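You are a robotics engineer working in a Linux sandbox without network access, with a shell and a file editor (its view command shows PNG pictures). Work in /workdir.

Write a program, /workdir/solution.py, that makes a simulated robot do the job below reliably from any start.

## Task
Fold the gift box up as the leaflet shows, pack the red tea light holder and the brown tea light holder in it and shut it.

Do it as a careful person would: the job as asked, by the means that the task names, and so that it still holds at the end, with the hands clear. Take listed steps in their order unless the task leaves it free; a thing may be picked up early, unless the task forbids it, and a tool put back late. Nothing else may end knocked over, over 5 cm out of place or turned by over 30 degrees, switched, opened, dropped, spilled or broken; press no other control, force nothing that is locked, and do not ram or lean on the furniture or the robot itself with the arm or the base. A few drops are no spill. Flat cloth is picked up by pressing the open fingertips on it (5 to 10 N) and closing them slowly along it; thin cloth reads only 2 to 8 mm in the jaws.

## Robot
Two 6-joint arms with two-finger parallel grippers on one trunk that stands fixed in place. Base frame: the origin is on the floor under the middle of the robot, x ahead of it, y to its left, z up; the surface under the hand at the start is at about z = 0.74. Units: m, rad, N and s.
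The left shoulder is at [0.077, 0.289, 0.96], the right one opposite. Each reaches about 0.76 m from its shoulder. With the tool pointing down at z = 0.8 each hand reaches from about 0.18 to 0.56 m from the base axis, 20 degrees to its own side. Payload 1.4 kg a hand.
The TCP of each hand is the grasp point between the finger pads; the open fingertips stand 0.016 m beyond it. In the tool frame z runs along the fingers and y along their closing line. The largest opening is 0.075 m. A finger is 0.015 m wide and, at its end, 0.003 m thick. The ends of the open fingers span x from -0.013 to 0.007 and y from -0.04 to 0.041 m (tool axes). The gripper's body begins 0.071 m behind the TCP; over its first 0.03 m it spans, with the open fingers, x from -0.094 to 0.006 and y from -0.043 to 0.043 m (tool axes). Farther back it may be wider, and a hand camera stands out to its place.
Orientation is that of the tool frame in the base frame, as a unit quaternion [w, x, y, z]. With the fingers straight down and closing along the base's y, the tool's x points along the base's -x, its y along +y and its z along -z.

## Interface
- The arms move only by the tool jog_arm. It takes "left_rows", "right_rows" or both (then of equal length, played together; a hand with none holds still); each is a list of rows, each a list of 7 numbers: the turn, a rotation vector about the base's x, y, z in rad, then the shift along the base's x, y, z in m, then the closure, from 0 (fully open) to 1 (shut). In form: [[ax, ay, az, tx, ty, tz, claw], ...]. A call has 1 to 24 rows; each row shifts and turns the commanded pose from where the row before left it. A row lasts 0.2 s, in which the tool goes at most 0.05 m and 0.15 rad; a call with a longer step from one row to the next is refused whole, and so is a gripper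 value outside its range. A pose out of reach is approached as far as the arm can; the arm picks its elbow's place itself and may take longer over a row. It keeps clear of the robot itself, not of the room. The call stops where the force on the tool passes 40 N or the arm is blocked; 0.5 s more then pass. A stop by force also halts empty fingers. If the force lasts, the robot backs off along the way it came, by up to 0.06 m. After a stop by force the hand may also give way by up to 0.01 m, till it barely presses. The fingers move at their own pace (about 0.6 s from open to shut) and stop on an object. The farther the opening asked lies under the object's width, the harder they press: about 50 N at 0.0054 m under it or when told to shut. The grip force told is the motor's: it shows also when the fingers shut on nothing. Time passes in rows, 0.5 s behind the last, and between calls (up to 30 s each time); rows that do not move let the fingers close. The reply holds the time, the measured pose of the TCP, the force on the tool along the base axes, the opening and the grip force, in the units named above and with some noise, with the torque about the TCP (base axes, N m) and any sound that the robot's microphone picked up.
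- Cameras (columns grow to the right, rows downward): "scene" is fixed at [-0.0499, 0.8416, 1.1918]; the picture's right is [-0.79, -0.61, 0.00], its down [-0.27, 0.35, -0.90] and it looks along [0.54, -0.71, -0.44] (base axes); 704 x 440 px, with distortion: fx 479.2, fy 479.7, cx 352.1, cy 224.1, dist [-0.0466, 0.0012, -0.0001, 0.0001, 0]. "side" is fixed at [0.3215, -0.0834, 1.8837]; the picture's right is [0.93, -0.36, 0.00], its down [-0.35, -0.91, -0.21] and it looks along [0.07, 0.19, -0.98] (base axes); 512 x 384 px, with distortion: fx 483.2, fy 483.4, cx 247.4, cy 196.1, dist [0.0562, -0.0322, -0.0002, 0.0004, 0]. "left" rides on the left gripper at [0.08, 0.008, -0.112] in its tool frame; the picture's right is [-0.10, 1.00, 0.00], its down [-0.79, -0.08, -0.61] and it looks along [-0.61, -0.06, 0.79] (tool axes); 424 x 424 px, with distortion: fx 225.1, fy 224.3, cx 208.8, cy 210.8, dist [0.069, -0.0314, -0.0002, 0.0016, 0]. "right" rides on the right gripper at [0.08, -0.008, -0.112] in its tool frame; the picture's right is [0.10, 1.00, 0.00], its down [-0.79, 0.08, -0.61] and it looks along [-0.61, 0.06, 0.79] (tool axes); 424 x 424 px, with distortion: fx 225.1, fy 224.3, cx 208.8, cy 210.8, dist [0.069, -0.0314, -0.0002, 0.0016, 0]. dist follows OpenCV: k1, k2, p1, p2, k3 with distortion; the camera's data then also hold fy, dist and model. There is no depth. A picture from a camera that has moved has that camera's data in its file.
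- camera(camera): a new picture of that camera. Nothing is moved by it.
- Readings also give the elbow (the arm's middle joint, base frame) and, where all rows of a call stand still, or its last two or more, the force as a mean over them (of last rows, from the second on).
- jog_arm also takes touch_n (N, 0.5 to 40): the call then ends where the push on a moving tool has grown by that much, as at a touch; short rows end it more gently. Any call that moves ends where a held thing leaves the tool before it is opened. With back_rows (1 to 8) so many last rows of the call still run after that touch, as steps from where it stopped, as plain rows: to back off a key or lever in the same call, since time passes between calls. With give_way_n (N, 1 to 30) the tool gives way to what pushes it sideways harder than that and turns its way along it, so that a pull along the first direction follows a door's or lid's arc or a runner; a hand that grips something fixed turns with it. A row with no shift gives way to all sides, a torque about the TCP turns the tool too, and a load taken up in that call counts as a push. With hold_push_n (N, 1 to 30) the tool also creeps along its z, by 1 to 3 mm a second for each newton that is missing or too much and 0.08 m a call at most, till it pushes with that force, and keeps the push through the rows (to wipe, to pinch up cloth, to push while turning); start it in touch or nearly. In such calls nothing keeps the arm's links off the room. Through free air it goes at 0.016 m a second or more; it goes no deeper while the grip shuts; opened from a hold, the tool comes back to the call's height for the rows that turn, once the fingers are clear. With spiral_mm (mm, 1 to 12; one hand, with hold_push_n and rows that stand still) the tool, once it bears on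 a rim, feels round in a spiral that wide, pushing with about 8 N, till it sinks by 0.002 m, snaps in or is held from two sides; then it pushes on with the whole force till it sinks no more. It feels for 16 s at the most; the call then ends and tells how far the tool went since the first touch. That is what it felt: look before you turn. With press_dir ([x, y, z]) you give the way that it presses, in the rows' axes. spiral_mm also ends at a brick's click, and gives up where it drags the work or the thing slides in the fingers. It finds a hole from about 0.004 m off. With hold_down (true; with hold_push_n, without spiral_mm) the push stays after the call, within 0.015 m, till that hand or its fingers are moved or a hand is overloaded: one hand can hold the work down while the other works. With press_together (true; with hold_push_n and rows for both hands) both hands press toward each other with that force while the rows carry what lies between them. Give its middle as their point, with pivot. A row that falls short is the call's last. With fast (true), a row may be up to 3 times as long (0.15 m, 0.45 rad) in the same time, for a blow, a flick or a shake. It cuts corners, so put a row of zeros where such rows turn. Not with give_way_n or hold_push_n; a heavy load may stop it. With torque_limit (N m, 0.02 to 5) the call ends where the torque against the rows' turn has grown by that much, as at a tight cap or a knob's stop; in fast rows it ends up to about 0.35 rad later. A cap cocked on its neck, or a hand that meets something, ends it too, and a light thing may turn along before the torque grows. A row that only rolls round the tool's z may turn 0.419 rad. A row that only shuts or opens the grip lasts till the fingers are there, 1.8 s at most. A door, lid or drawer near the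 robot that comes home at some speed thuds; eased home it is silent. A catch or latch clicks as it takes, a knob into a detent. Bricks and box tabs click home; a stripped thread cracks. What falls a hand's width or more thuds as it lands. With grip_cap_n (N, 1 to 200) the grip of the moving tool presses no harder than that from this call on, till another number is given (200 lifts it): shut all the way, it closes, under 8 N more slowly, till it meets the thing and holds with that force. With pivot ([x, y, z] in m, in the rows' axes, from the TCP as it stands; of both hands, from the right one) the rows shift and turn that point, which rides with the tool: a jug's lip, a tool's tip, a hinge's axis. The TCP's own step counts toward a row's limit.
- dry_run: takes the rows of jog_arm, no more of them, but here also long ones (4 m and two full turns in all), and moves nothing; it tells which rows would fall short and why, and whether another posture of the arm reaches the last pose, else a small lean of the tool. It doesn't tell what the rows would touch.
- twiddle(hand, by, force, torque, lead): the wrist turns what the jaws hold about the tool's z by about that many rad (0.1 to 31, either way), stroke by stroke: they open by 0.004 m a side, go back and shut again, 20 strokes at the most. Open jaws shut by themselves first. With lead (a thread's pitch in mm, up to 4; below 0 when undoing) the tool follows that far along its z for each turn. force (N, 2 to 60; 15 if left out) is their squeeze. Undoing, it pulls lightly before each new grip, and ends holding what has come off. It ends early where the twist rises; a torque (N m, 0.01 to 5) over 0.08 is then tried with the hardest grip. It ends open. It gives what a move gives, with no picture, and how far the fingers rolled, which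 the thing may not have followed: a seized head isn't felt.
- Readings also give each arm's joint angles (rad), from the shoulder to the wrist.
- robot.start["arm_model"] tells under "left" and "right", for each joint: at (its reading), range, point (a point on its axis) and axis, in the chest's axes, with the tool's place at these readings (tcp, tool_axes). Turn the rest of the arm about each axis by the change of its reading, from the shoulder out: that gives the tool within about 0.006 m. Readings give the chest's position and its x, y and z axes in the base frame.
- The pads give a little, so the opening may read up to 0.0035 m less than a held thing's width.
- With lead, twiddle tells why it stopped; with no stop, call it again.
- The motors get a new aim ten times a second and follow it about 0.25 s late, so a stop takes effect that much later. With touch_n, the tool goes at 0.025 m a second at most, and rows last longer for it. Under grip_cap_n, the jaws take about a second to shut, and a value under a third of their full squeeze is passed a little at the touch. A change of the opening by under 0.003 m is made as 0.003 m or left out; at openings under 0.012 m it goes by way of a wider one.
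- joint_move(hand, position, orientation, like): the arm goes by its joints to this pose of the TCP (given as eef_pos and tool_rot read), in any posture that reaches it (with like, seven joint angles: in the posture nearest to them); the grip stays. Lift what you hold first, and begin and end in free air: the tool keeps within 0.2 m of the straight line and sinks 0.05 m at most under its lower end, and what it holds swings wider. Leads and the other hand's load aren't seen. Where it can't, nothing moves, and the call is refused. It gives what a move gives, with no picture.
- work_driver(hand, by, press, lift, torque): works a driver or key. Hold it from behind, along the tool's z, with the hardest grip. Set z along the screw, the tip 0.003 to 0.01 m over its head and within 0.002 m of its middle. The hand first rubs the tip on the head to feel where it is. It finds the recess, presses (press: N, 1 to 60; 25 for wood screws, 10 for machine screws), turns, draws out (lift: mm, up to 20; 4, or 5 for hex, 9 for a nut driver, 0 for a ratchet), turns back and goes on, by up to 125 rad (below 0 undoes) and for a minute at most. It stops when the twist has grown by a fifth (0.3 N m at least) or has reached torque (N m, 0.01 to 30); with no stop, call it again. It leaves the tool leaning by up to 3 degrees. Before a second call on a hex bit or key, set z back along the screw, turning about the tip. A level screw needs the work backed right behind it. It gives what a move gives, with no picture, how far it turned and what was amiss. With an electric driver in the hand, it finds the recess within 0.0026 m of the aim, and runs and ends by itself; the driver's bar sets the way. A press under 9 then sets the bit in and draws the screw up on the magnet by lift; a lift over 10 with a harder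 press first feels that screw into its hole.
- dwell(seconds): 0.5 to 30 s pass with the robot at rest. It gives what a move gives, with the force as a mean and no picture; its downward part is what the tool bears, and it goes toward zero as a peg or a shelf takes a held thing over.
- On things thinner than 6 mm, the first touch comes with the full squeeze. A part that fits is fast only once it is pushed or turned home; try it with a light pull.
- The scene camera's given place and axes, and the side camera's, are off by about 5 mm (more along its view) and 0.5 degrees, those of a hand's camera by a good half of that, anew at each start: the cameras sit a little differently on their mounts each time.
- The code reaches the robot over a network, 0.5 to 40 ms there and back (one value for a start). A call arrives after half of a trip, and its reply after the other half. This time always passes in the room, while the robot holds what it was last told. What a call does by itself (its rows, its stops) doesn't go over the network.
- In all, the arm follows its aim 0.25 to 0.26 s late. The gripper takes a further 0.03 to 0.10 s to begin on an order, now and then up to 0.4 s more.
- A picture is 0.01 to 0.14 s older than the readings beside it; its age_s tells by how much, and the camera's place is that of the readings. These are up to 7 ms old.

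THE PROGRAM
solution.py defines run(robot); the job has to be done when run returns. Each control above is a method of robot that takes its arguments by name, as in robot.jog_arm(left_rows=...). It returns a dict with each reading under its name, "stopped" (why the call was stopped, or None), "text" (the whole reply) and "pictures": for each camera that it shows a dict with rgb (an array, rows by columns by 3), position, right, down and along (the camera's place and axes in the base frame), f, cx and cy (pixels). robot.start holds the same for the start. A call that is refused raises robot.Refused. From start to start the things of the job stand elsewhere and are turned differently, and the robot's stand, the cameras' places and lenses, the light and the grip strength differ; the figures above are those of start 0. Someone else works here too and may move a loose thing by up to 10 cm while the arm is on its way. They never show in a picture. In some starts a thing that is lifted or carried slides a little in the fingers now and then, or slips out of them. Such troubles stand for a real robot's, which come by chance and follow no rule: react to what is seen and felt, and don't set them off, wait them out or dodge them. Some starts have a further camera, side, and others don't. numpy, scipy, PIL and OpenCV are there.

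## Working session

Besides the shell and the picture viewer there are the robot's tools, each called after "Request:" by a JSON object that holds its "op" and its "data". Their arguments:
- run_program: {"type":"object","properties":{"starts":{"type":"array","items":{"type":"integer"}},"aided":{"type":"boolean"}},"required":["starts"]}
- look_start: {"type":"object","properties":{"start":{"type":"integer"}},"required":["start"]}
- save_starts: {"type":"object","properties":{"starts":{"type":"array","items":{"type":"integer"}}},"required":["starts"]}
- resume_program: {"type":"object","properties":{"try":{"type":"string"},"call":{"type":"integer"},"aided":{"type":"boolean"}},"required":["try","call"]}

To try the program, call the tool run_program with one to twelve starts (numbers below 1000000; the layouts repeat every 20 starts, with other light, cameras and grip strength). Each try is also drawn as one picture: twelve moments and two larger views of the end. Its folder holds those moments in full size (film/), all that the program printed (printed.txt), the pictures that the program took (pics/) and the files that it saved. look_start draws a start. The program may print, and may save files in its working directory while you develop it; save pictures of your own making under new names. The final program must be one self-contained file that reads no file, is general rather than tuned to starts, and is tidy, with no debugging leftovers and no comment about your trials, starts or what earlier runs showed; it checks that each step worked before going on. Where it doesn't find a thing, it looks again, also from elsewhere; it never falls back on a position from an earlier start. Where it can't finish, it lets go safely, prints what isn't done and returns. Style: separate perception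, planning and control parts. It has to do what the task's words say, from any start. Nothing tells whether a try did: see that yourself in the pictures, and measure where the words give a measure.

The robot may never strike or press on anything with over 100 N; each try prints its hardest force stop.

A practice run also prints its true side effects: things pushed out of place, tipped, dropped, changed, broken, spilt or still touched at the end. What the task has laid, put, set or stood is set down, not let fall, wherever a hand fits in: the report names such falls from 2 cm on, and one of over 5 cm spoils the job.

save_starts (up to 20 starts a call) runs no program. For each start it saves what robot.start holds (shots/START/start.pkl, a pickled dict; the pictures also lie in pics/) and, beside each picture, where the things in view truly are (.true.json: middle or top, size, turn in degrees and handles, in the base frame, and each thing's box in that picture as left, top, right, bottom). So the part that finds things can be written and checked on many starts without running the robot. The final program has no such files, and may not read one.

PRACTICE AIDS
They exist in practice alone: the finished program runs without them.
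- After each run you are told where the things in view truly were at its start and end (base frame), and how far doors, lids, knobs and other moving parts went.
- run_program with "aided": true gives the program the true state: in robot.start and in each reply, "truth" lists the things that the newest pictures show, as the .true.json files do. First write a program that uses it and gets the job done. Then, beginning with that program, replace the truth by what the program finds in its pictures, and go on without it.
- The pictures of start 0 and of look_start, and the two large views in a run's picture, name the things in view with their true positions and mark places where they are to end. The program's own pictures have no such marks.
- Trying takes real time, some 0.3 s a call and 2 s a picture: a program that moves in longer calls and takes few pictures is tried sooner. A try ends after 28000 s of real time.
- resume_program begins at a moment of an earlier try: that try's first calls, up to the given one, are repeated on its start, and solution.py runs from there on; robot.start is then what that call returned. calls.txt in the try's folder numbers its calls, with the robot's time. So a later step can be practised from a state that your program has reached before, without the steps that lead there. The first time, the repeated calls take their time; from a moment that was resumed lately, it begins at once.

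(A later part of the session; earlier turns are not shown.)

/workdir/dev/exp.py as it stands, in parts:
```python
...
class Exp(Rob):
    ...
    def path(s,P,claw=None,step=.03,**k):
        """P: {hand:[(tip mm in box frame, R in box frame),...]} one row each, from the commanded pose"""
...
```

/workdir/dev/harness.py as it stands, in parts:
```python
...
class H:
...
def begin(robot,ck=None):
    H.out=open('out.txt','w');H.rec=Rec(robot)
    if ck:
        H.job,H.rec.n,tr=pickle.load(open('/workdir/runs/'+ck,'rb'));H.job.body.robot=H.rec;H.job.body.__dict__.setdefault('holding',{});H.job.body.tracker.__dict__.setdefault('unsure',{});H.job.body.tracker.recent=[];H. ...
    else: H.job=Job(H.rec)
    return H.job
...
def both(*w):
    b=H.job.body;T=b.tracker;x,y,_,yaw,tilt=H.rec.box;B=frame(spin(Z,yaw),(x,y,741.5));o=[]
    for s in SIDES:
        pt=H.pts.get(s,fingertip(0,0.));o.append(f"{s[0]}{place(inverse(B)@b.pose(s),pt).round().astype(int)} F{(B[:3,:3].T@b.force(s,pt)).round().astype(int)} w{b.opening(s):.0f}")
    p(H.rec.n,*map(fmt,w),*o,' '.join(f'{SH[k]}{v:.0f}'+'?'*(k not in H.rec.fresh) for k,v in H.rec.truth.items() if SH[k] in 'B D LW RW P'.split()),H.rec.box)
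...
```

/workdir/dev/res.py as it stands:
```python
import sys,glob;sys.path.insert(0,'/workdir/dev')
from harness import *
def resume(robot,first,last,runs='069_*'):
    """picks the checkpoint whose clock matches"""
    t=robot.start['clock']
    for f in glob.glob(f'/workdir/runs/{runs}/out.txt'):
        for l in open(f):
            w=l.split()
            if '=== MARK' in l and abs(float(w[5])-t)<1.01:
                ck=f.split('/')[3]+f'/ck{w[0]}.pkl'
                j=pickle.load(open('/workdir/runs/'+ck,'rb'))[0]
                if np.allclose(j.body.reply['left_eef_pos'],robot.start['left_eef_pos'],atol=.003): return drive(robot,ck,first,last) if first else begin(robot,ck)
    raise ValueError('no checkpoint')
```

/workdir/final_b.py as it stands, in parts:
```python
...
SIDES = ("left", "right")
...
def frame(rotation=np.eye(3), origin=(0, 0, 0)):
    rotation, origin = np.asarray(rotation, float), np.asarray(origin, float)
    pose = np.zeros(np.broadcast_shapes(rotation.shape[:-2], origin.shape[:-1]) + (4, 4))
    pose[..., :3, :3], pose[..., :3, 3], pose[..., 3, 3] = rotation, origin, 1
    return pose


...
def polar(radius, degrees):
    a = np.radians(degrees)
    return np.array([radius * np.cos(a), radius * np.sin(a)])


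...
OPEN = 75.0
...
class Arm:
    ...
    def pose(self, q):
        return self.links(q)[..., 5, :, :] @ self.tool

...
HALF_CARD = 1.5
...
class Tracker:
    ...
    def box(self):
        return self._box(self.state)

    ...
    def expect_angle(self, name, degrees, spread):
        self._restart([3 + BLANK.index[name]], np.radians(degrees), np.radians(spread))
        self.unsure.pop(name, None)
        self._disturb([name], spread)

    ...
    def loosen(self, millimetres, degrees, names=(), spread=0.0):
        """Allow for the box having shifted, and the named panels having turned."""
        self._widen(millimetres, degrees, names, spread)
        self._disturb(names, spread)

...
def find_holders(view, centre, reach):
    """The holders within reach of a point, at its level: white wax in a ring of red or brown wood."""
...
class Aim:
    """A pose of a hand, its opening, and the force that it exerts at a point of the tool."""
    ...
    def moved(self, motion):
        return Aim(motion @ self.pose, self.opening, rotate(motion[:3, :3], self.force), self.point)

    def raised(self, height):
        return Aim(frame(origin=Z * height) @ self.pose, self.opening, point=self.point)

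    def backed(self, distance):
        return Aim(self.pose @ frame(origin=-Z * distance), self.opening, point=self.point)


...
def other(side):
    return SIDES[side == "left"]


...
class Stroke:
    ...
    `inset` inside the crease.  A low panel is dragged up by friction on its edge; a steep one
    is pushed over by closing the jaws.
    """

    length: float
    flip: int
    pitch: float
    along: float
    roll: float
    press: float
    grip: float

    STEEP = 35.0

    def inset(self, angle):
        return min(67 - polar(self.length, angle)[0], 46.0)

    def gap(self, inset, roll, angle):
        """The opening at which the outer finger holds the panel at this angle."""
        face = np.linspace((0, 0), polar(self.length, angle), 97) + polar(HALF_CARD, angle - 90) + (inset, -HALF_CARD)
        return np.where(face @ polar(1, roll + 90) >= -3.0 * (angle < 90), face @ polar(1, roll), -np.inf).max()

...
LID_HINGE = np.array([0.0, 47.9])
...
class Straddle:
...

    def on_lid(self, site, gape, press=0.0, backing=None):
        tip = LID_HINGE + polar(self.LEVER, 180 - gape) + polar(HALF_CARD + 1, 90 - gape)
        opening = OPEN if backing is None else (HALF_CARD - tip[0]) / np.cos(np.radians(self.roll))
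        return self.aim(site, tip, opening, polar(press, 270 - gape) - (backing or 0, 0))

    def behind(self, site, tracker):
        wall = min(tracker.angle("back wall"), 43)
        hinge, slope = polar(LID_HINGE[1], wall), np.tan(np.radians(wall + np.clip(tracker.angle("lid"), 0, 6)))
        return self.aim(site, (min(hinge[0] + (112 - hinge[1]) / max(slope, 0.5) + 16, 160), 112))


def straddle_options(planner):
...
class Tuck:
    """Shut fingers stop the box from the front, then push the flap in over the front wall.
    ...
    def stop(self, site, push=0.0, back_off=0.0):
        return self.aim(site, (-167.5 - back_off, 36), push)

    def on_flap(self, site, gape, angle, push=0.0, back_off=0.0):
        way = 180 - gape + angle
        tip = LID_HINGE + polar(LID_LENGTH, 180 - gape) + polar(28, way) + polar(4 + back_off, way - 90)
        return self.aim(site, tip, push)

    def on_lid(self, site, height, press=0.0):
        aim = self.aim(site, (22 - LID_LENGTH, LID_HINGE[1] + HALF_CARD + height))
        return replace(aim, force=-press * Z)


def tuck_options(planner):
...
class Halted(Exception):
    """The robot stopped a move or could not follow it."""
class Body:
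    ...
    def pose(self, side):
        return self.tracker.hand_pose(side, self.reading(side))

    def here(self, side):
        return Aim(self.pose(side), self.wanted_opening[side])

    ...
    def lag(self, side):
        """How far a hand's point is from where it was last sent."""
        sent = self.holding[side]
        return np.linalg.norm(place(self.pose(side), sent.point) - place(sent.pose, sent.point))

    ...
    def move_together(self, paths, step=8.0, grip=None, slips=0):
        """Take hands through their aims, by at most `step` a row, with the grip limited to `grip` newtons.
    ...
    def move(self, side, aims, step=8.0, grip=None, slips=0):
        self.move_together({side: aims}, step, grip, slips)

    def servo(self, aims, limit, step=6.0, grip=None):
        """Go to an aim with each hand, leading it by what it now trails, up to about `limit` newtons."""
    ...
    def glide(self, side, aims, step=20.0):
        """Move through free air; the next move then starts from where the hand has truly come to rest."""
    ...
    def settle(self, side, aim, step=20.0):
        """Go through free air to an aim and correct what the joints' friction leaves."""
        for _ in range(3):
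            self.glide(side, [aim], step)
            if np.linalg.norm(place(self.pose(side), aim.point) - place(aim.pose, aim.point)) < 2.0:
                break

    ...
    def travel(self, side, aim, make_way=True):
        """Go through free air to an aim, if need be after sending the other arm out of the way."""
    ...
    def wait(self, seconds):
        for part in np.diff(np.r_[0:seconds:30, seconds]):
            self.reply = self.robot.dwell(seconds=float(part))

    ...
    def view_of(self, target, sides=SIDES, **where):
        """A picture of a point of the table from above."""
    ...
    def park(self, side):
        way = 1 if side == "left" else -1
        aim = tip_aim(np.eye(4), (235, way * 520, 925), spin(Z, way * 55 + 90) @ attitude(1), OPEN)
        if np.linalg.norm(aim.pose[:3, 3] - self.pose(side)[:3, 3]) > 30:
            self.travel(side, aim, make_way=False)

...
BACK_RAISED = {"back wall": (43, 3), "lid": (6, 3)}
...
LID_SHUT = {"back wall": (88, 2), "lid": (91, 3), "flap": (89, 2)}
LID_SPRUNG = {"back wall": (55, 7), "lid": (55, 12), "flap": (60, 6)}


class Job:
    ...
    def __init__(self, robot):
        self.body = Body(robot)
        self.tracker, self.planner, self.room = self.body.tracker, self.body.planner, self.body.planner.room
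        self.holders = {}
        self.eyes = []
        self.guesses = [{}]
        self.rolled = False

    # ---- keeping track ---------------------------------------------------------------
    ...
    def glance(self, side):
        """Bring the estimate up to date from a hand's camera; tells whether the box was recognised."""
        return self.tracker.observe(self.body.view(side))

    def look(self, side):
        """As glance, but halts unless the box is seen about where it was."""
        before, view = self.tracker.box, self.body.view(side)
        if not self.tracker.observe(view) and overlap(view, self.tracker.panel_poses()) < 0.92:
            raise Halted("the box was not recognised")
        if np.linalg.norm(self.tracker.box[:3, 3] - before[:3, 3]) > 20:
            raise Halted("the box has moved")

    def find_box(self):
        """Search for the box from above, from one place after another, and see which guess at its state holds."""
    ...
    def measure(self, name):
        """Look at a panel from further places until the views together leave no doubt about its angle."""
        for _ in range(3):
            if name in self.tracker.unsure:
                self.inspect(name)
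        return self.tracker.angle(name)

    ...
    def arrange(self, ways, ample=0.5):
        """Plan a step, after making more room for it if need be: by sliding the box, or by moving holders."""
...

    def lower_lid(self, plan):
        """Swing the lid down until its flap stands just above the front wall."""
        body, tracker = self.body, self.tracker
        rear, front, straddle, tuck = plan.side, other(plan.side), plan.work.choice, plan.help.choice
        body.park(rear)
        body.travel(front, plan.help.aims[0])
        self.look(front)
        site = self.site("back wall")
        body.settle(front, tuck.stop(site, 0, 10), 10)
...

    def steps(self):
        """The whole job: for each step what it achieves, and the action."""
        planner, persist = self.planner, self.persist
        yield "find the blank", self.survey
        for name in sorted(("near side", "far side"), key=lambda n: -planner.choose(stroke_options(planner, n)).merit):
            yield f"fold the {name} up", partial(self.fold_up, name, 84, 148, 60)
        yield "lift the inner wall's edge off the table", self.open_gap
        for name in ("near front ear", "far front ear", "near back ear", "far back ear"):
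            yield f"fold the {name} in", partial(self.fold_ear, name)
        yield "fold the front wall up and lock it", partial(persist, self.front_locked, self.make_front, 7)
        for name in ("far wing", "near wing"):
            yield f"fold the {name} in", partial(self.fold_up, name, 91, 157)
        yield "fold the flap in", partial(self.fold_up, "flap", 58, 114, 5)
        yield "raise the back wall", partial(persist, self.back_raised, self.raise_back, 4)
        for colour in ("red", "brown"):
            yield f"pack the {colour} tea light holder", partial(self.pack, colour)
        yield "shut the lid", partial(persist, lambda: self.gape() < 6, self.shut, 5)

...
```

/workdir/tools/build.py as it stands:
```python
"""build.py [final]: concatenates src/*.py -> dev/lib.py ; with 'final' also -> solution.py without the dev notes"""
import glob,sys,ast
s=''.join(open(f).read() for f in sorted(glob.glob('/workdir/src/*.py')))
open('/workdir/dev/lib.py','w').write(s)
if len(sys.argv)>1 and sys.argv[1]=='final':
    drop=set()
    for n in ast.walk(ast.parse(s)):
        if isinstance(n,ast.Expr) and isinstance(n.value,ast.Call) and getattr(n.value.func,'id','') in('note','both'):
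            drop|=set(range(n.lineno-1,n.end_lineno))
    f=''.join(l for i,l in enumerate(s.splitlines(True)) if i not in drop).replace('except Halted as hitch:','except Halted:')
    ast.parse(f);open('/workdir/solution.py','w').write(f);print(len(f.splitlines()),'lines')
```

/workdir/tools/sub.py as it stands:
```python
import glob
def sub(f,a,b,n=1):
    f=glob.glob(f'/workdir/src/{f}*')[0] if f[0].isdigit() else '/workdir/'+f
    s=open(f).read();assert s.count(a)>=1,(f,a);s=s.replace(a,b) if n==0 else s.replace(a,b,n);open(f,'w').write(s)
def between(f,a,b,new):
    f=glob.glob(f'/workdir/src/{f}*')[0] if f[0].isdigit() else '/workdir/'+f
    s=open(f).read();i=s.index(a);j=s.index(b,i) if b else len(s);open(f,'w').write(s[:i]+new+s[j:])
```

```bash
cd /workdir && sed -n '260,545p' src/30_tracker.py
```

```text
def search_box(views, poses, reach, turns):
    """The motion over the table, within reach and among the turns, that best lays the box on the card seen."""
    cell, count, middle = 4.0, 200, poses[0, :3, 3]
    margin, scores = int(reach / cell), 0

    def shadow(eye):
        def to_pixels(points):
            rays = points - eye
            ground = eye + rays * (middle[2] - eye[2]) / np.minimum(rays[:, 2:], -30)
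            return (ground - middle)[:, :2] / cell + count // 2
        return to_pixels

    spins = pivot(spin(Z, turns), middle)
    for view in views:
        evidence = view.from_above(1.0 * view.card - view.table, middle, middle[2], cell, count + 2 * margin)
        drawings = [draw_box(motion @ poses, shadow(view.pose[:3, 3]), (count, count)) for motion in spins]
        scores += np.array([cv2.matchTemplate(evidence, d.astype(np.float32), cv2.TM_CCORR) for d in drawings])
    k, row, column = np.unravel_index(scores.argmax(), scores.shape)
    return frame(origin=(cell * (column - margin), cell * (row - margin), 0)) @ spins[k]


class Tracker:
    """Keeps the box's pose, its fold angles and the arms' reading errors in one estimate.

    The state holds x, y and yaw of the box, an angle for each panel, six joint offsets for
    each arm and, for the hand that looked last, a small shift and turn that the offsets
    leave unexplained.
    """

    ANGLES = slice(3, 3 + len(BLANK.names))
    OFFSETS = {"left": slice(18, 24), "right": slice(24, 30)}
    SLACK = slice(30, 36)
    SLACK_SPREAD = np.r_[[0.008] * 3, [2.0] * 3]
    PIXEL_NOISE = 2.5
    GOOD_FIT = 0.58

    def __init__(self, arms):
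        self.arms = arms
        self.state = np.zeros(36)
        self.covariance = np.diag(np.r_[100, 100, 1, [0.002] * 15, [0.04] * 12, self.SLACK_SPREAD] ** 2)
        self.correction = {side: np.eye(4) for side in SIDES}
        self.unsure = {}
        self.recent = []
        self.quality = 0.0

    @property
    def box(self):
        return self._box(self.state)

    @staticmethod
    def _box(state):
        return frame(turn(Z, state[2]), (state[0], state[1], TABLE + HALF_CARD))

    def panel_poses(self, state=None):
        state = self.state if state is None else state
        return BLANK.fold(self._box(state), state[self.ANGLES])

    def angle(self, name):
        return np.degrees(self.state[3 + BLANK.index[name]])

    def doubt(self, name):
        i = 3 + BLANK.index[name]
        return np.degrees(np.sqrt(self.covariance[i, i]))

    def _restart(self, indices, values, spreads):
        self.state[indices] = values
        self.covariance[indices, :] = self.covariance[:, indices] = 0
        self.covariance[indices, indices] = np.square(spreads)

    def expect_angle(self, name, degrees, spread):
        self._restart([3 + BLANK.index[name]], np.radians(degrees), np.radians(spread))
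        self.unsure.pop(name, None)
        self._disturb([name], spread)

    def expect_angles(self, guess):
        for name, (degrees, spread) in guess.items():
            self.expect_angle(name, degrees, spread)

    def expect_box(self, pose, millimetres, degrees):
        self._restart([0, 1, 2], (*pose[:2, 3], np.arctan2(pose[1, 0], pose[0, 0])),
                      (millimetres, millimetres, np.radians(degrees)))

    def _widen(self, millimetres, degrees, names=(), spread=0.0):
        indices = [0, 1, 2] + [3 + BLANK.index[name] for name in names]
        self.covariance[indices, indices] += np.r_[millimetres, millimetres,
                                                   np.radians([degrees] + [spread] * len(names))] ** 2

    def _disturb(self, names, spread):
        self.recent = []
        self.unsure.update({name: (self.angle(name), spread) for name in names if spread >= 4})

    def loosen(self, millimetres, degrees, names=(), spread=0.0):
        """Allow for the box having shifted, and the named panels having turned."""
        self._widen(millimetres, degrees, names, spread)
        self._disturb(names, spread)

    def hand_pose(self, side, reading):
        """Where a hand truly is at these joint readings."""
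        return self.correction[side] @ self.arms[side].pose(reading + self.state[self.OFFSETS[side]])

    def joints_for(self, side, pose):
        """The true joint angles and the readings at which a hand stands at this pose."""
        q = self.arms[side].solve(inverse(self.correction[side]) @ pose)
        return q, q - self.state[self.OFFSETS[side]]

    def camera_pose(self, view):
        return self.hand_pose(view.side, view.reading) @ view.mount

    def _place_camera(self, state, view):
        """Give a view the pose that a state implies; returns the hand's pose."""
        pose, slack = self.arms[view.side].pose(view.reading + state[self.OFFSETS[view.side]]), state[self.SLACK]
        hand = frame(Rotation.from_rotvec(slack[:3]).as_matrix() @ pose[:3, :3], pose[:3, 3] + slack[3:])
        view.pose = hand @ view.mount
        return hand

    def _linearise(self, state, edges, targets):
        """Misses of the matched edges in pixels, and their slopes along the state."""
        view, poses, offsets = edges.view, self.panel_poses(state), self.OFFSETS[edges.view.side]
        hand = self._place_camera(state, view)
        points = place(poses[edges.panel], edges.flat_point)
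        pixel = view.pixels(points)
        pull = np.stack([dot(view.pixels(points + step) - pixel, edges.direction) for step in np.eye(3)], 1)
        moment = np.cross(points, pull)

        def turning(axes, through):
            return moment @ axes.T - pull @ np.cross(axes, through).T

        slopes = np.zeros((len(points), len(state)))
        slopes[:, :2], slopes[:, 2:3] = pull[:, :2], turning(Z[None], poses[0, :3, 3])
        slopes[:, self.ANGLES] = BLANK.moved_by[edges.panel] * turning(
            rotate(poses[:, :3, :3], BLANK.axis), place(poses, BLANK.origin))
        slopes[:, offsets] = -turning(*self.arms[view.side].joint_lines(view.reading + state[offsets]))
        slopes[:, self.SLACK] = -np.c_[turning(np.eye(3), hand[:3, 3]), pull]
        return dot(pixel - targets, edges.direction), slopes

    def _pull(self, state, edges, targets, weight, scale, prior):
        """Draw the edges to their targets, discounting misses beyond a scale; returns state and information."""
        for _ in range(4):
            miss, slopes = self._linearise(state, edges, targets)
            weighted = slopes.T * weight / (1 + (miss / scale) ** 2)
            information = prior + weighted @ slopes
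            state = state - np.linalg.solve(information, weighted @ miss + prior @ (state - self.state))
        self._place_camera(state, edges.view)
        return state, information

    def _settle(self, state, reaches, view, prior, trust):
        self._place_camera(state, view)
        for reach in reaches:
            edges = Edges(view, self.panel_poses(state))
            found, targets = edges.match(reach)
            weight = found * edges.trust * trust[edges.panel] / self.PIXEL_NOISE ** 2
            if reach > 8:
                weight *= np.where(edges.kind == edges.OUTLINE, 1, 0.1)
            state, information = self._pull(state, edges, targets, weight, max(0.7, reach / 4), prior)
        return state, information

    def _scan(self, state, views, name):
        """The angle of a panel that some views bear out best, and its lead over any quite different one."""
        i, (expected, spread) = BLANK.index[name], self.unsure[name]
        beyond = [BLANK.index[n] for n in self.unsure if n != name and BLANK.moved_by[BLANK.index[n], i]]
        chosen = (BLANK.moved_by[:, i] & ~BLANK.moved_by[:, beyond].any(1))[BLANK.edge_panel]
        lever = max(((BLANK.edge_point[chosen] - BLANK.origin[i]) @ BLANK.outward[i]).max(), 45)
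        reach, step = min(3 * spread, 50), max(80 / lever, 0.6)
        trials = np.arange(max(expected - reach, -60 if name.endswith("ear") else -3), expected + reach, step)
        trial, merits = state.copy(), -((trials - expected) / spread) ** 2 * 2
        for k, trial[3 + i] in enumerate(np.radians(trials)):
            poses = inverse(self._box(trial)) @ self.panel_poses(trial)
            merits[k] += sum(Edges(view, box @ poses, chosen).support() for view, box in views)
        merits = np.convolve(np.pad(merits, 1, "edge"), (0.25, 0.5, 0.25), "valid")
        best = trials[merits.argmax()]
        return best, merits.max() - merits[abs(trials - best) > 7].max(initial=-np.inf)

    def _searched(self, reach, view, prior):
        """The likeliest state in which the box covers the card that the view shows."""
        poses = self.panel_poses()
        self._place_camera(self.state, view)
        for share in (1, 0.4, 0.15):
            poses = search_box([view], poses, share * reach, np.linspace(-1, 1, 13) * share * reach / 4) @ poses
        edges = Edges(view, poses)
        return self._pull(self.state, edges, edges.pixel, 1 / self.PIXEL_NOISE ** 2, np.inf, prior)[0]

    def _sure_panels(self):
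        return ~BLANK.moved_by[:, [BLANK.index[name] for name in self.unsure]].any(1)

    def _share_found(self, state, view, panels):
        """How much of these panels' plain edges the view shows where a state puts them."""
        edges = Edges(view, self.panel_poses(state), panels[BLANK.edge_panel])
        found = edges.match(2.0)[0]
        weight = edges.trust * (edges.kind <= edges.DARK_BAND) * np.where(found | edges.uncovered(), 1, 0.3)
        return weight @ found / (weight.sum() + 5)

    def _fit_box(self, view, search):
        """Fit the panels whose angles are known: near where they are expected, or else after a search."""
        sure, fits, tight = self._sure_panels(), [], self.covariance.copy()
        for reaches, around in (((10, 6), 0), ((28, 20, 12, 7), 0), ((10, 6), 60), ((20, 12, 7), 60)):
            self.covariance = tight.copy()
            self._widen(around / 2, around / 8)
            prior = np.linalg.inv(self.covariance)
            first = self._searched(max(around, search), view, prior) if around or search else self.state
            state = self._settle(first, (*reaches, 4), view, prior, 0.03 + 0.97 * sure)[0]
            support = Edges(view, self.panel_poses(state), sure[BLANK.edge_panel]).support()
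            fits.append((support - around / 4, state, self.covariance))
            if self._share_found(state, view, sure) > 0.85:
                break
        _, state, self.covariance = max(fits, key=lambda fit: fit[0])
        self._place_camera(state, view)
        return state

    def _suspect(self, state, view):
        """Mark the panels as unsure whose plain edges are missing from the view."""
        edges = Edges(view, self.panel_poses(state), self._sure_panels()[BLANK.edge_panel])
        plain = (edges.kind <= edges.DARK_BAND) & (edges.trust > 0.5) & edges.uncovered()
        missing = ~edges.match(3.0)[0]
        for i, name in enumerate(BLANK.names):
            own = missing[plain & (edges.panel == i)]
            raised = self.panel_poses(state)[i, 2, 2] < 0.995
            if raised and len(own) >= 10 and own.mean() > 0.7:
                self.unsure.setdefault("wall top" if name == "inner wall" else name, (self.angle(name), 15))

    def observe(self, view, search=0.0):
        """Fit the estimate to a hand camera's view, if need be searching so far round for the box.

        Tells whether most of the outline is found where the fit puts it; a poor fit is not taken over.
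        """
        self._restart(np.arange(30, 36), 0, self.SLACK_SPREAD)
        self._widen(0.5, 0.15, [name for name in BLANK.names if abs(self.angle(name)) > 5], 0.5)
        before, side = deepcopy((self.state, self.covariance, self.unsure)), view.side
        state = self._fit_box(view, search)
        self._suspect(state, view)
        views, settled = self.recent[-2:] + [(view, self._box(state))], []
        for name in sorted(self.unsure, key=BLANK.index.get):
            degrees, lead = self._scan(state, views, name)
            state[3 + BLANK.index[name]] = np.radians(degrees)
            self._restart([3 + BLANK.index[name]], np.radians(degrees), np.radians(2.0 if lead > 12 else 5.0))
            if len(views) > 1 and lead > 25:
                settled.append(name)
        everything = np.ones(len(BLANK.names), bool)
        state, information = self._settle(state, (4, 3, 2.5), view, np.linalg.inv(self.covariance), everything)
        self.quality = self._share_found(state, view, everything)
        if self.quality > self.GOOD_FIT:
            self.state, self.covariance = state, np.linalg.inv(information)
            self.correction[side] = self._place_camera(state, view) @ inverse(
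                self.arms[side].pose(view.reading + state[self.OFFSETS[side]]))
            self.recent.append((view, self.box))
            self.unsure = {name: prior for name, prior in self.unsure.items() if name not in settled}
        else:
            self.state, self.covariance, self.unsure = before
        view.pose = self.camera_pose(view)
        return self.quality > self.GOOD_FIT

    def observe_either(self, view, guesses, search):
        """Observe a view under each of some guesses at the angles and keep the best; tells whether it fits."""
        start, outcomes = (self.state, self.covariance, self.correction, self.unsure), []
        for guess in guesses:
            self.state, self.covariance, self.correction, self.unsure = deepcopy(start)
            self.expect_angles(guess)
            merit = self.observe(view, search) * self.quality * overlap(view, self.panel_poses())
            outcomes.append((merit, self.state, self.covariance, self.correction, self.unsure))
        merit, *best = max(outcomes, key=lambda outcome: outcome[0])
        self.state, self.covariance, self.correction, self.unsure = best if merit > 0.5 else start
        self.recent, view.pose = [], self.camera_pose(view)
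        return merit > 0.5

    def discover(self, views):
        """Find the flat blank in some views, trying it both ways round; tells whether most of them bear it out."""
        self.expect_box(frame(origin=(340, 100, 0)), 30, 6)
        showing = sorted((view for view in views if view.card.sum() > 4000), key=lambda view: -view.card.sum())
        motions = [search_box(views, self.panel_poses(), 300, np.arange(-90, 90, 6) + half) for half in (0, 180)]
        outcomes = []
        for motion in motions:
            trial = deepcopy(self)
            trial.expect_box(motion @ self.box, 30, 6)
            outcomes.append((sum(trial.observe(view, search=70) * trial.quality for view in showing), trial))
        merit, best = max(outcomes, key=lambda outcome: outcome[0])
        self.state, self.covariance, self.correction = best.state, best.covariance, best.correction
        return merit > max(0.45 * len(showing), 1.2)

    def doubt_after(self, view, names):
        """The greatest doubt about the named angles that a view from these joint readings would leave."""
        self._place_camera(self.state, view)
        edges = Edges(view, self.panel_poses())
        slopes = self._linearise(self.state, edges, edges.pixel)[1]
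        weight = edges.trust ** 3 / self.PIXEL_NOISE ** 2
        covariance = self.covariance + np.diag(np.r_[np.zeros(30), self.SLACK_SPREAD ** 2])
        variances = np.diag(np.linalg.inv(np.linalg.inv(covariance) + slopes.T * weight @ slopes))
        return np.degrees(np.sqrt(variances[[3 + BLANK.index[name] for name in names]])).max(initial=0)
```

```bash
cd /workdir && cp final_b.py solution.py && cp -r src src_103 && PYTHONPATH=tools python3 - <<'EOF'
from sub import *
sub('50', '''    def on_lid(self, site, gape, press=0.0, backing=None):
        tip = LID_HINGE + polar(self.LEVER, 180 - gape) + polar(HALF_CARD + 1, 90 - gape)
''', '''    def on_lid(self, site, gape, press=0.0, backing=None, lever=LEVER):
        tip = LID_HINGE + polar(lever, 180 - gape) + polar(HALF_CARD + 1, 90 - gape)
''')
sub('70', '''LID_SPRUNG = {"back wall": (55, 7), "lid": (55, 12), "flap": (60, 6)}
''', '''LID_AJAR = {"back wall": (87, 2), "lid": (79, 3), "flap": (89, 4)}
LID_SPRUNG = {"back wall": (42, 7), "lid": (42, 12), "flap": (63, 8)}
''')
between('70', '    def lower_lid(self, plan):', '    def steps(self):', '''    def lower_lid(self, plan, level):
        """Swing the lid down until it gapes by no more than `level`.

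        A lid whose crease has been worked is pushed low down at first, or the back wall would stay behind.
        """
        body, tracker = self.body, self.tracker
        rear, front, straddle, tuck = plan.side, other(plan.side), plan.work.choice, plan.help.choice
        body.park(rear)
        body.travel(front, plan.help.aims[0])
        self.look(front)
        site = self.site("back wall")
        body.settle(front, tuck.stop(site, 0, 10), 10)
        body.move(front, [tuck.stop(site)])
        body.travel(rear, straddle.behind(site, tracker), make_way=False)
        self.look(rear)
        site, first = self.site("back wall"), 22 if tracker.angle("lid") > 27 else straddle.LEVER
        tracker.expect_angle("back wall", 60, 10)
        tracker.expect_angle("lid", 50, 15)
        for gape, lever in [*product((110, 90, 75, 60, 45, 35), [first]), (28, straddle.LEVER)]:
            body.move_together({front: [tuck.stop(site, 2)], rear: [straddle.on_lid(site, gape, 3, lever=lever)]}, 10)
            both("gape", gape)
            if body.lag(rear) > 35:
                raise Halted("the lid does not come down")
        body.wait(8)
        backing = straddle.on_lid(site, level, 2, 0.0)
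        body.move(rear, [replace(backing, opening=backing.opening - 6)] * 3)
        both("backed")
        body.glide(front, [body.here(front).backed(25), tuck.on_flap(site, 25, 60, 0, 22)], 12)
        tracker.expect_angle("back wall", 88, 2)
        tracker.expect_angle("lid", 91 - level, 5)
        tracker.loosen(4, 1.5, ["flap"], 2)
        self.glance(front)

    def trim_gape(self, plan):
        """Raise or lower the hand on the lid until the flap stands just above the front wall."""
        body, tracker, rear = self.body, self.tracker, plan.side
        for _ in range(3):
            if abs(self.gape() - Tuck.GAPE) < 2.5:
                return
            lift = np.clip(Tuck.GAPE - self.gape(), -10, 10)
            body.move(rear, [body.holding[rear].moved(frame(origin=Z * lift))] * 2)
            both("trimmed", lift)
            tracker.expect_angle("lid", tracker.angle("lid") - lift, 3)
            tracker.loosen(1, 0.3, ["back wall"], 1)
            self.glance(other(rear))
        if abs(self.gape() - Tuck.GAPE) > 7:
            raise Halted("the lid does not follow the hand")

    def tuck_flap(self, plan):
        """Push the flap in over the front wall, then draw the finger back slowly so that the lid sinks after it."""
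        body, tracker, rear, front, tuck = self.body, self.tracker, plan.side, other(plan.side), plan.help.choice
        site, gape = self.site("back wall"), self.gape()
        hold, level = replace(body.here(rear), point=plan.work.aims[-1].point), max(gape - 1, 16)
        body.settle(front, tuck.on_flap(site, level + 1, 60, 0, 6), 8)
        for angle in (70, 85, 100, 112, 112):
            body.servo({rear: hold, front: tuck.on_flap(site, level, angle)}, 6)
            both("push", gape, angle)
        for share, back_off in [*product((0.3, 0.6, 0.9), [0]), *product([1], (0, 0, 2.5, 5, 7.5, 10))]:
            body.servo({rear: hold.raised(-share * (gape - 6)),
                        front: tuck.on_flap(site, level - share * (level - 16), 112 - 5 * share, 0, back_off)}, 11)
            both("down", share, back_off)
        body.glide(front, [body.here(front).backed(12), tuck.on_flap(site, 25, 60, 0, 22)], 8)
        tracker.expect_angle("lid", 83, 5)
        tracker.expect_angle("flap", 90, 3)
        tracker.loosen(4, 1.5, ["back wall"], 2)
        self.glance(front)

    def press_lid(self, plan):
        body, rear, front, tuck = self.body, plan.side, other(plan.side), plan.help.choice
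        site = self.site("back wall")
        body.glide(front, [tuck.on_lid(site, 55), tuck.on_lid(site, 30)], 12)
        for height in (15, 5, 1, 1):
            body.servo({front: tuck.on_lid(site, height)}, 10)
            both("press", height)
        free = Aim(body.pose(rear), OPEN)
        body.glide(rear, [free, free, free.raised(70)])
        body.wait(15)
        both("held")
        body.glide(front, [body.here(front).raised(50)], 12)

    def shut(self):
        plan = self.arrange(lambda: (straddle_options(self.planner), tuck_options(self.planner)))
        self.lowered, self.guesses = True, [{}, BACK_RAISED, LID_SPRUNG, LID_AJAR]
        if self.gape() < 19:
            self.lower_lid(plan, self.gape())
        else:
            self.lower_lid(plan, Tuck.GAPE)
            self.trim_gape(plan)
        for _ in range(3):
            self.tuck_flap(plan)
            if self.gape() < 10:
                break
        self.press_lid(plan)

    def lid_shut(self):
        """Look whether the lid lies flat on the box; while a holder shows from above, it certainly does not."""
        if not self.lowered:
            return False
        for side in SIDES:
            self.body.park(side)
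        middle = self.tracker.box[:3, 3]
        covered = not find_holders(self.body.view_of(middle, distances=(330, 380, 430)), middle, 90)
        self.guesses = [BACK_RAISED, LID_SPRUNG] + [LID_SHUT, LID_AJAR] * covered
        self.find_box()
        self.tracker.loosen(0, 0, ["lid"], 5)
        self.measure("lid")
        return covered and self.gape() < 6

''')
sub('70', 'partial(persist, lambda: self.gape() < 6, self.shut, 5)', 'partial(persist, self.lid_shut, self.shut, 6)')
sub('70', '        self.rolled = False\n', '        self.rolled = self.lowered = False\n')
sub('50', '''    roll: float

    def aim(self, site, tip, push=0.0):
''', '''    roll: float

    GAPE = 21.5     # the angle by which the lid is open when the flap just passes over the front wall

    def aim(self, site, tip, push=0.0):
''')
sub('dev/harness.py', "H.job.__dict__.setdefault('rolled',False);", "H.job.__dict__.setdefault('rolled',False);H.job.__dict__.setdefault('lowered',False);")
EOF
python3 tools/build.py; grep -h "MARK H2" runs/102_*/out.txt runs/099_*/out.txt | cut -c1-40 | tr '\n' ';'; cat > solution.py <<'EOF'
import sys;sys.path.insert(0,'/workdir/dev')
from res import *
@guarded
def run(robot):
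    resume(robot,'D','D','102_*')
EOF
```

```text
860 === MARK H2 t 2264 R90 RB85 RF90 F89;847 === MARK H2 t 2257 RB85 B39 R89 RW97;820 === MARK H2 t 2144 B40 RB85 LB85 R89;966 === MARK H2 t 2548 RB85 B35 R90 RW97;698 === MARK H2 t 1868 B42 LB86 L90 I85 ;831 === MARK H2 t 2249 R89 B44 RB86 F89 ;777 === MARK H2 t 2016 LB86 B40 L90 LW97;803 === MARK H2 t 2180 L89 LB86 B43 LF90;970 === MARK H2 t 2525 RB85 R90 RW98 B36;895 === MARK H2 t 2417 L89 LF90 LB85 F89;703 === MARK H2 t 1861 B43 L89 LB85 R89 ;684 === MARK H2 t 1856 B38 LB85 L90 I85 ;870 === MARK H2 t 2302 RB85 RW94 B40 R89;931 === MARK H2 t 2449 R90 RB85 B35 RF90;823 === MARK H2 t 2197 I87 T92 L89 F89 L;
```

Request:
{"op": "resume_program", "data": {"try": "102_start124", "call": 847, "aided": true}}

```text
start 124: the program ran to its end; ended at 2371 s after 58 calls; force stops 0; side effects: none; picture: runs/106_start124/film.png
truly, at the start (base frame, m): gift box middle [0.27, 0.182, 0.741], turned 11.0 degrees; tea light holder middle [0.357, -0.089, 0.749], turned -14.0 degrees; gift box inside top [0.27, 0.184, 0.743], turned 11.0 degrees; tea light holder middle [0.524, -0.117, 0.749], turned 139.0 degrees; pepper mill leaflet middle [0.533, -0.458, 0.887], turned -90.0 degrees; mill foot middle [0.405, -0.458, 0.827], turned -90.0 degrees; gift box right back ear middle [0.36, 0.306, 0.741], turned to 0.0 degrees (shut 90.0, open 0.0); gift box leaflet middle [0.532, 0.202, 0.887], turned -90.0 degrees; gift box back wall middle [0.251, 0.286, 0.741], turned to -0.0 degrees (shut 90.0, open 0.0); gift box right side middle [0.379, 0.203, 0.741], turned to 0.0 degrees (shut 90.0, open 0.0); mill knob middle [0.355, -0.338, 0.75], turned -90.0 degrees; gift box right lid wing middle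 [0.33, 0.406, 0.741], turned to 0.0 degrees (shut 90.0, open 0.0); gift box lid middle [0.232, 0.385, 0.741], turned to 0.0 degrees (shut 90.0, open 0.0); mill collar middle [0.255, -0.338, 0.748], turned -90.0 degrees; mill barrel middle [0.39, -0.663, 0.775], turned -90.0 degrees; gift box right front ear middle [0.399, 0.097, 0.741], turned to -0.0 degrees (shut 90.0, open 0.0)
truly, at the end (base frame, m): gift box middle [0.36, 0.068, 0.741], turned 2.0 degrees; tea light holder middle [0.321, 0.067, 0.752], turned 2.0 degrees; gift box inside top [0.36, 0.07, 0.743], turned 2.0 degrees; tea light holder middle [0.397, 0.072, 0.752], turned 95.0 degrees; gift box lid middle [0.36, 0.075, 0.788], turned to 93.8 degrees (shut 90.0, open 0.0); gift box left lid wing middle [0.278, 0.069, 0.769], turned to 91.3 degrees (shut 90.0, open 0.0); gift box left side middle [0.273, 0.065, 0.766], turned to 89.6 degrees (shut 90.0, open 0.0); gift box wall top middle [0.363, -0.01, 0.789], turned to 91.1 degrees (shut 90.0, open 0.0); gift box lid flap middle [0.363, -0.002, 0.766], turned to 85.9 degrees (shut 90.0, open 0.0); gift box inner wall middle [0.363, -0.007, 0.766], turned to 88.1 degrees (shut 90.0, open 0.0); gift box front wall middle [0.363, -0.014, 0.766], turned to 89.4 degrees (shut 90.0, open 0.0); gift box back wall middle [0.357, 0.151, 0.766], turned to 87.5 degrees (shut 90.0, open 0.0); gift box right lid wing middle [0.44, 0.076, 0.769], turned to 96.6 degrees (shut 90.0, open 0.0); gift box right front ear middle [0.42, -0.008, 0.766], turned to 89.6 degrees (shut 90.0, open 0.0); gift box right back ear middle [0.417, 0.149, 0.766], turned to 89.4 degrees (shut 90.0, open 0.0); gift box right side middle [0.447, 0.072, 0.766], turned to 89.6 degrees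 (shut 90.0, open 0.0)
truly, parts that move: gift box right back ear turns from 90 (shut) to 0 (open) degrees: 0 at the start, -36.8 to 139.6 on the way, 89.4 at the end; gift box back wall turns from 90 (shut) to 0 (open) degrees: -0 at the start, -1.4 to 90.5 on the way, 87.5 at the end; gift box right side turns from 90 (shut) to 0 (open) degrees: 0 at the start, 0 to 148.6 on the way, 89.6 at the end; gift box right lid wing turns from 90 (shut) to 0 (open) degrees: 0 at the start, 0 to 162 on the way, 96.6 at the end; gift box lid turns from 90 (shut) to 0 (open) degrees: 0 at the start, -0.3 to 93.8 on the way, 93.8 at the end; gift box right front ear turns from 90 (shut) to 0 (open) degrees: -0 at the start, -36.9 to 139.1 on the way, 89.6 at the end; gift box left back ear turns from 90 (shut) to 0 (open) degrees: 0 at the start, -26.7 to 138.4 on the way, 89.4 at the end; gift box front wall turns from 90 (shut) to 0 (open) degrees: -0 at the start, -0.1 to 90.8 on the way, 89.4 at the end
```

```bash
cd /workdir; cat > tools/d <<'EOF'
#!/bin/bash
# d RUN : shut log
sed -E 's/np.float64//g; s/\[ +/[/g; s/ +/ /g; s/ (LW|RW)[0-9]+\??//g; s/, 0\)$/)/' /workdir/runs/$1/out.txt | grep -vE "NEAR" | cut -c1-${W:-150}
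EOF
chmod +x tools/d; tools/d 106_start124
```

```text
847 plan left 0.9 Straddle(flip=1, pitch=0, along=30, roll=-32) Tuck(flip=1, pitch=0, along=0, roll=40) | l [33.4 44.7 192.3] F[0 0 0] f6 w75 g0 | RB8
850 look r q0.78/0.96 j[-1 0 1] LF=83~(90) RF=79(90) err [-10 -4 -1]
856 look l q0.75/0.94 j[2 1 2] D=7(12) LF=82~(90) RF=79(90) err [-11 -4 -1]
857 gape 110 l[-41 88 108] F[0 2 2] w75 r[-14 -91 37] F[0 2 0] w0 B76 D17 P59? (358, 72, 0, 2.0)
858 gape 90 l[-41 70 111] F[0 1 1] w75 r[-14 -91 37] F[0 2 0] w0 B84 D18 P59? (358, 72, 0, 2.0)
859 gape 75 l[-40 55 110] F[0 1 0] w75 r[-14 -91 37] F[0 2 0] w0 B90 D20 P59? (358, 72, 0, 2.0)
860 gape 60 l[-40 43 103] F[0 1 0] w75 r[-13 -91 37] F[0 2 0] w0 B90 D32 P59? (357, 72, 0, 2.0)
861 gape 45 l[-40 31 94] F[0 1 0] w75 r[-13 -91 37] F[0 2 0] w0 B90 D45 P59 (357, 72, 0, 2.0)
862 gape 35 l[-40 26 86] F[0 1 -1] w75 r[-13 -91 37] F[0 2 0] w0 B90 D53 P59 (357, 72, 0, 2.0)
863 gape 28 l[-40 21 79] F[0 2 -1] w75 r[-13 -91 37] F[0 2 0] w0 B90 D60 P59 (357, 72, 0, 2.0)
865 backed l[-40 25 70] F[0 0 0] w57 r[-13 -91 37] F[0 2 0] w0 B90 D68 P59 (357, 72, 0, 2.0)
867 look r q0.81/0.96 j[-1 -3 -1] D=71~(68) LF=83~(90) LB=84(90) RF=79(90) RB=85(90) err [-11 -4 -1]
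871 push 20.9 70 l[-41 21 72] F[0 0 0] w57 r[-11 -86 85] F[0 2 -2] w0 B90 D68 P68 (357, 71, 0, 2.0)
872 push 20.9 85 l[-41 21 72] F[0 0 0] w57 r[-11 -81 75] F[0 2 -2] w0 B90 D70 P86 (357, 71, 0, 2.0)
873 push 20.9 100 l[-41 22 71] F[0 1 1] w57 r[-14 -77 69] F[0 3 -2] w0 B90 D70 P97 (357, 71, 0, 2.0)
874 push 20.9 112 l[-41 21 71] F[0 1 2] w57 r[-14 -70 68] F[0 4 -1] w0 B90 D70 P108 (357, 71, 0, 2.0)
875 push 20.9 112 l[-41 21 71] F[0 1 2] w57 r[-13 -69 69] F[0 4 -1] w0 B89 D70 P111 (357, 72, 0, 2.0)
876 down 0.3 0 l[-41 21 71] F[0 -1 1] w57 r[-13 -67 69] F[0 3 0] w0 B89 D70 P115 (357, 72, 0, 2.0)
877 down 0.6 0 l[-41 20 70] F[0 -4 -3] w58 r[-13 -68 66] F[0 3 0] w0 B90 D70 P115 (357, 72, 0, 2.0)
878 down 0.9 0 l[-41 21 68] F[1 -7 -7] w58 r[-14 -69 60] F[0 2 1] w0 B90 D73 P115 (358, 70, 0, 3.0)
879 down 1 0 l[-41 21 65] F[1 -8 -10] w58 r[-15 -71 57] F[0 2 2] w0 B90 D76 P114 (358, 69, 0, 3.0)
880 down 1 0 l[-41 21 64] F[1 -9 -12] w58 r[-15 -72 57] F[-1 2 3] w0 B90 D76 P114 (358, 69, 0, 3.0)
881 down 1 2.5 l[-41 21 63] F[2 -9 -13] w58 r[-15 -72 57] F[-1 1 4] w0 B90 D77 P114 (358, 69, 0, 3.0)
882 down 1 5 l[-42 22 61] F[2 -8 -14] w58 r[-16 -75 58] F[-1 2 4] w0 B90 D80 P111 (359, 68, 0, 3.0)
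883 down 1 7.5 l[-42 22 60] F[2 -7 -13] w58 r[-16 -77 59] F[0 3 4] w0 B90 D81 P101 (359, 68, 0, 3.0)
884 down 1 10 l[-42 21 51] F[1 -2 -8] w58 r[-14 -66 75] F[0 1 0] w0 B90 D92 P87 (360, 69, 0, 2.0)
886 look r q0.80/0.98 j[-6 4 1] D=95~(92) LF=100~(90) LB=84(90) RF=79(90) RB=85(90) err [-10 -4 -1]
888 press 15 l[-41 20 51] F[1 -1 -8] w58 r[-10 -50 62] F[0 -1 1] w0 B90 D92 P88 (360, 69, 0, 2.0)
889 press 5 l[-42 20 51] F[1 -2 -8] w58 r[-10 -52 55] F[0 -1 1] w0 B90 D92 P88 (360, 69, 0, 2.0)
890 press 1 l[-42 21 51] F[1 -1 -8] w58 r[-12 -50 49] F[0 -1 2] w0 B90 D92 P88 (360, 68, 0, 2.0)
891 press 1 l[-41 21 51] F[1 -1 -8] w58 r[-11 -51 49] F[0 -2 2] w0 B90 D92 P88 (360, 68, 0, 2.0)
893 held l[-42 51 97] F[0 0 0] w75 r[-11 -51 49] F[0 -2 2] w0 B88 D94 P86 (360, 68, 0, 2.0)
900 look l q0.10/0.41 j[0 0 0] B=43(88) D=6(94) P=90(86) LF=100~(90?) LB=84(89) RB=85(89) err [-10 -3 -1]
900 look l q0.11/0.53 j[0 0 0] B=42~(88) D=42~(94) P=63~(86) LF=100~(90?) LB=84(89) RB=85(89) err [-10 -3 -1]
900 look l q0.92/0.92 j[-2 2 0] LF=76~(90?) LB=84(89) RB=84(89) err [-9 -5 -1]
900 look l q0.92/0.92 j[-3 1 0] D=87(94) P=88~(86) LF=74~(90?) LB=84(89) RB=84(89) err [-9 -4 -1]
902 look l q0.89/0.93 j[2 2 0] D=89~(94) LF=71~(90?) LB=84(89) RB=83(89) err [-11 -6 -1]
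904 look l q0.84/0.91 j[-3 0 1] D=93(94) LF=69~(90) LB=84(89) RF=79(90) err [-10 -7 -1]
904 === MARK D t 2370 RB89 B88 R90 D94 RF90 LB89 F89 L90 LF90 T91 I88 P86 (360, 68, 0, 2.0)
wall 60 MB 188 clock 2369.7 n 905
```

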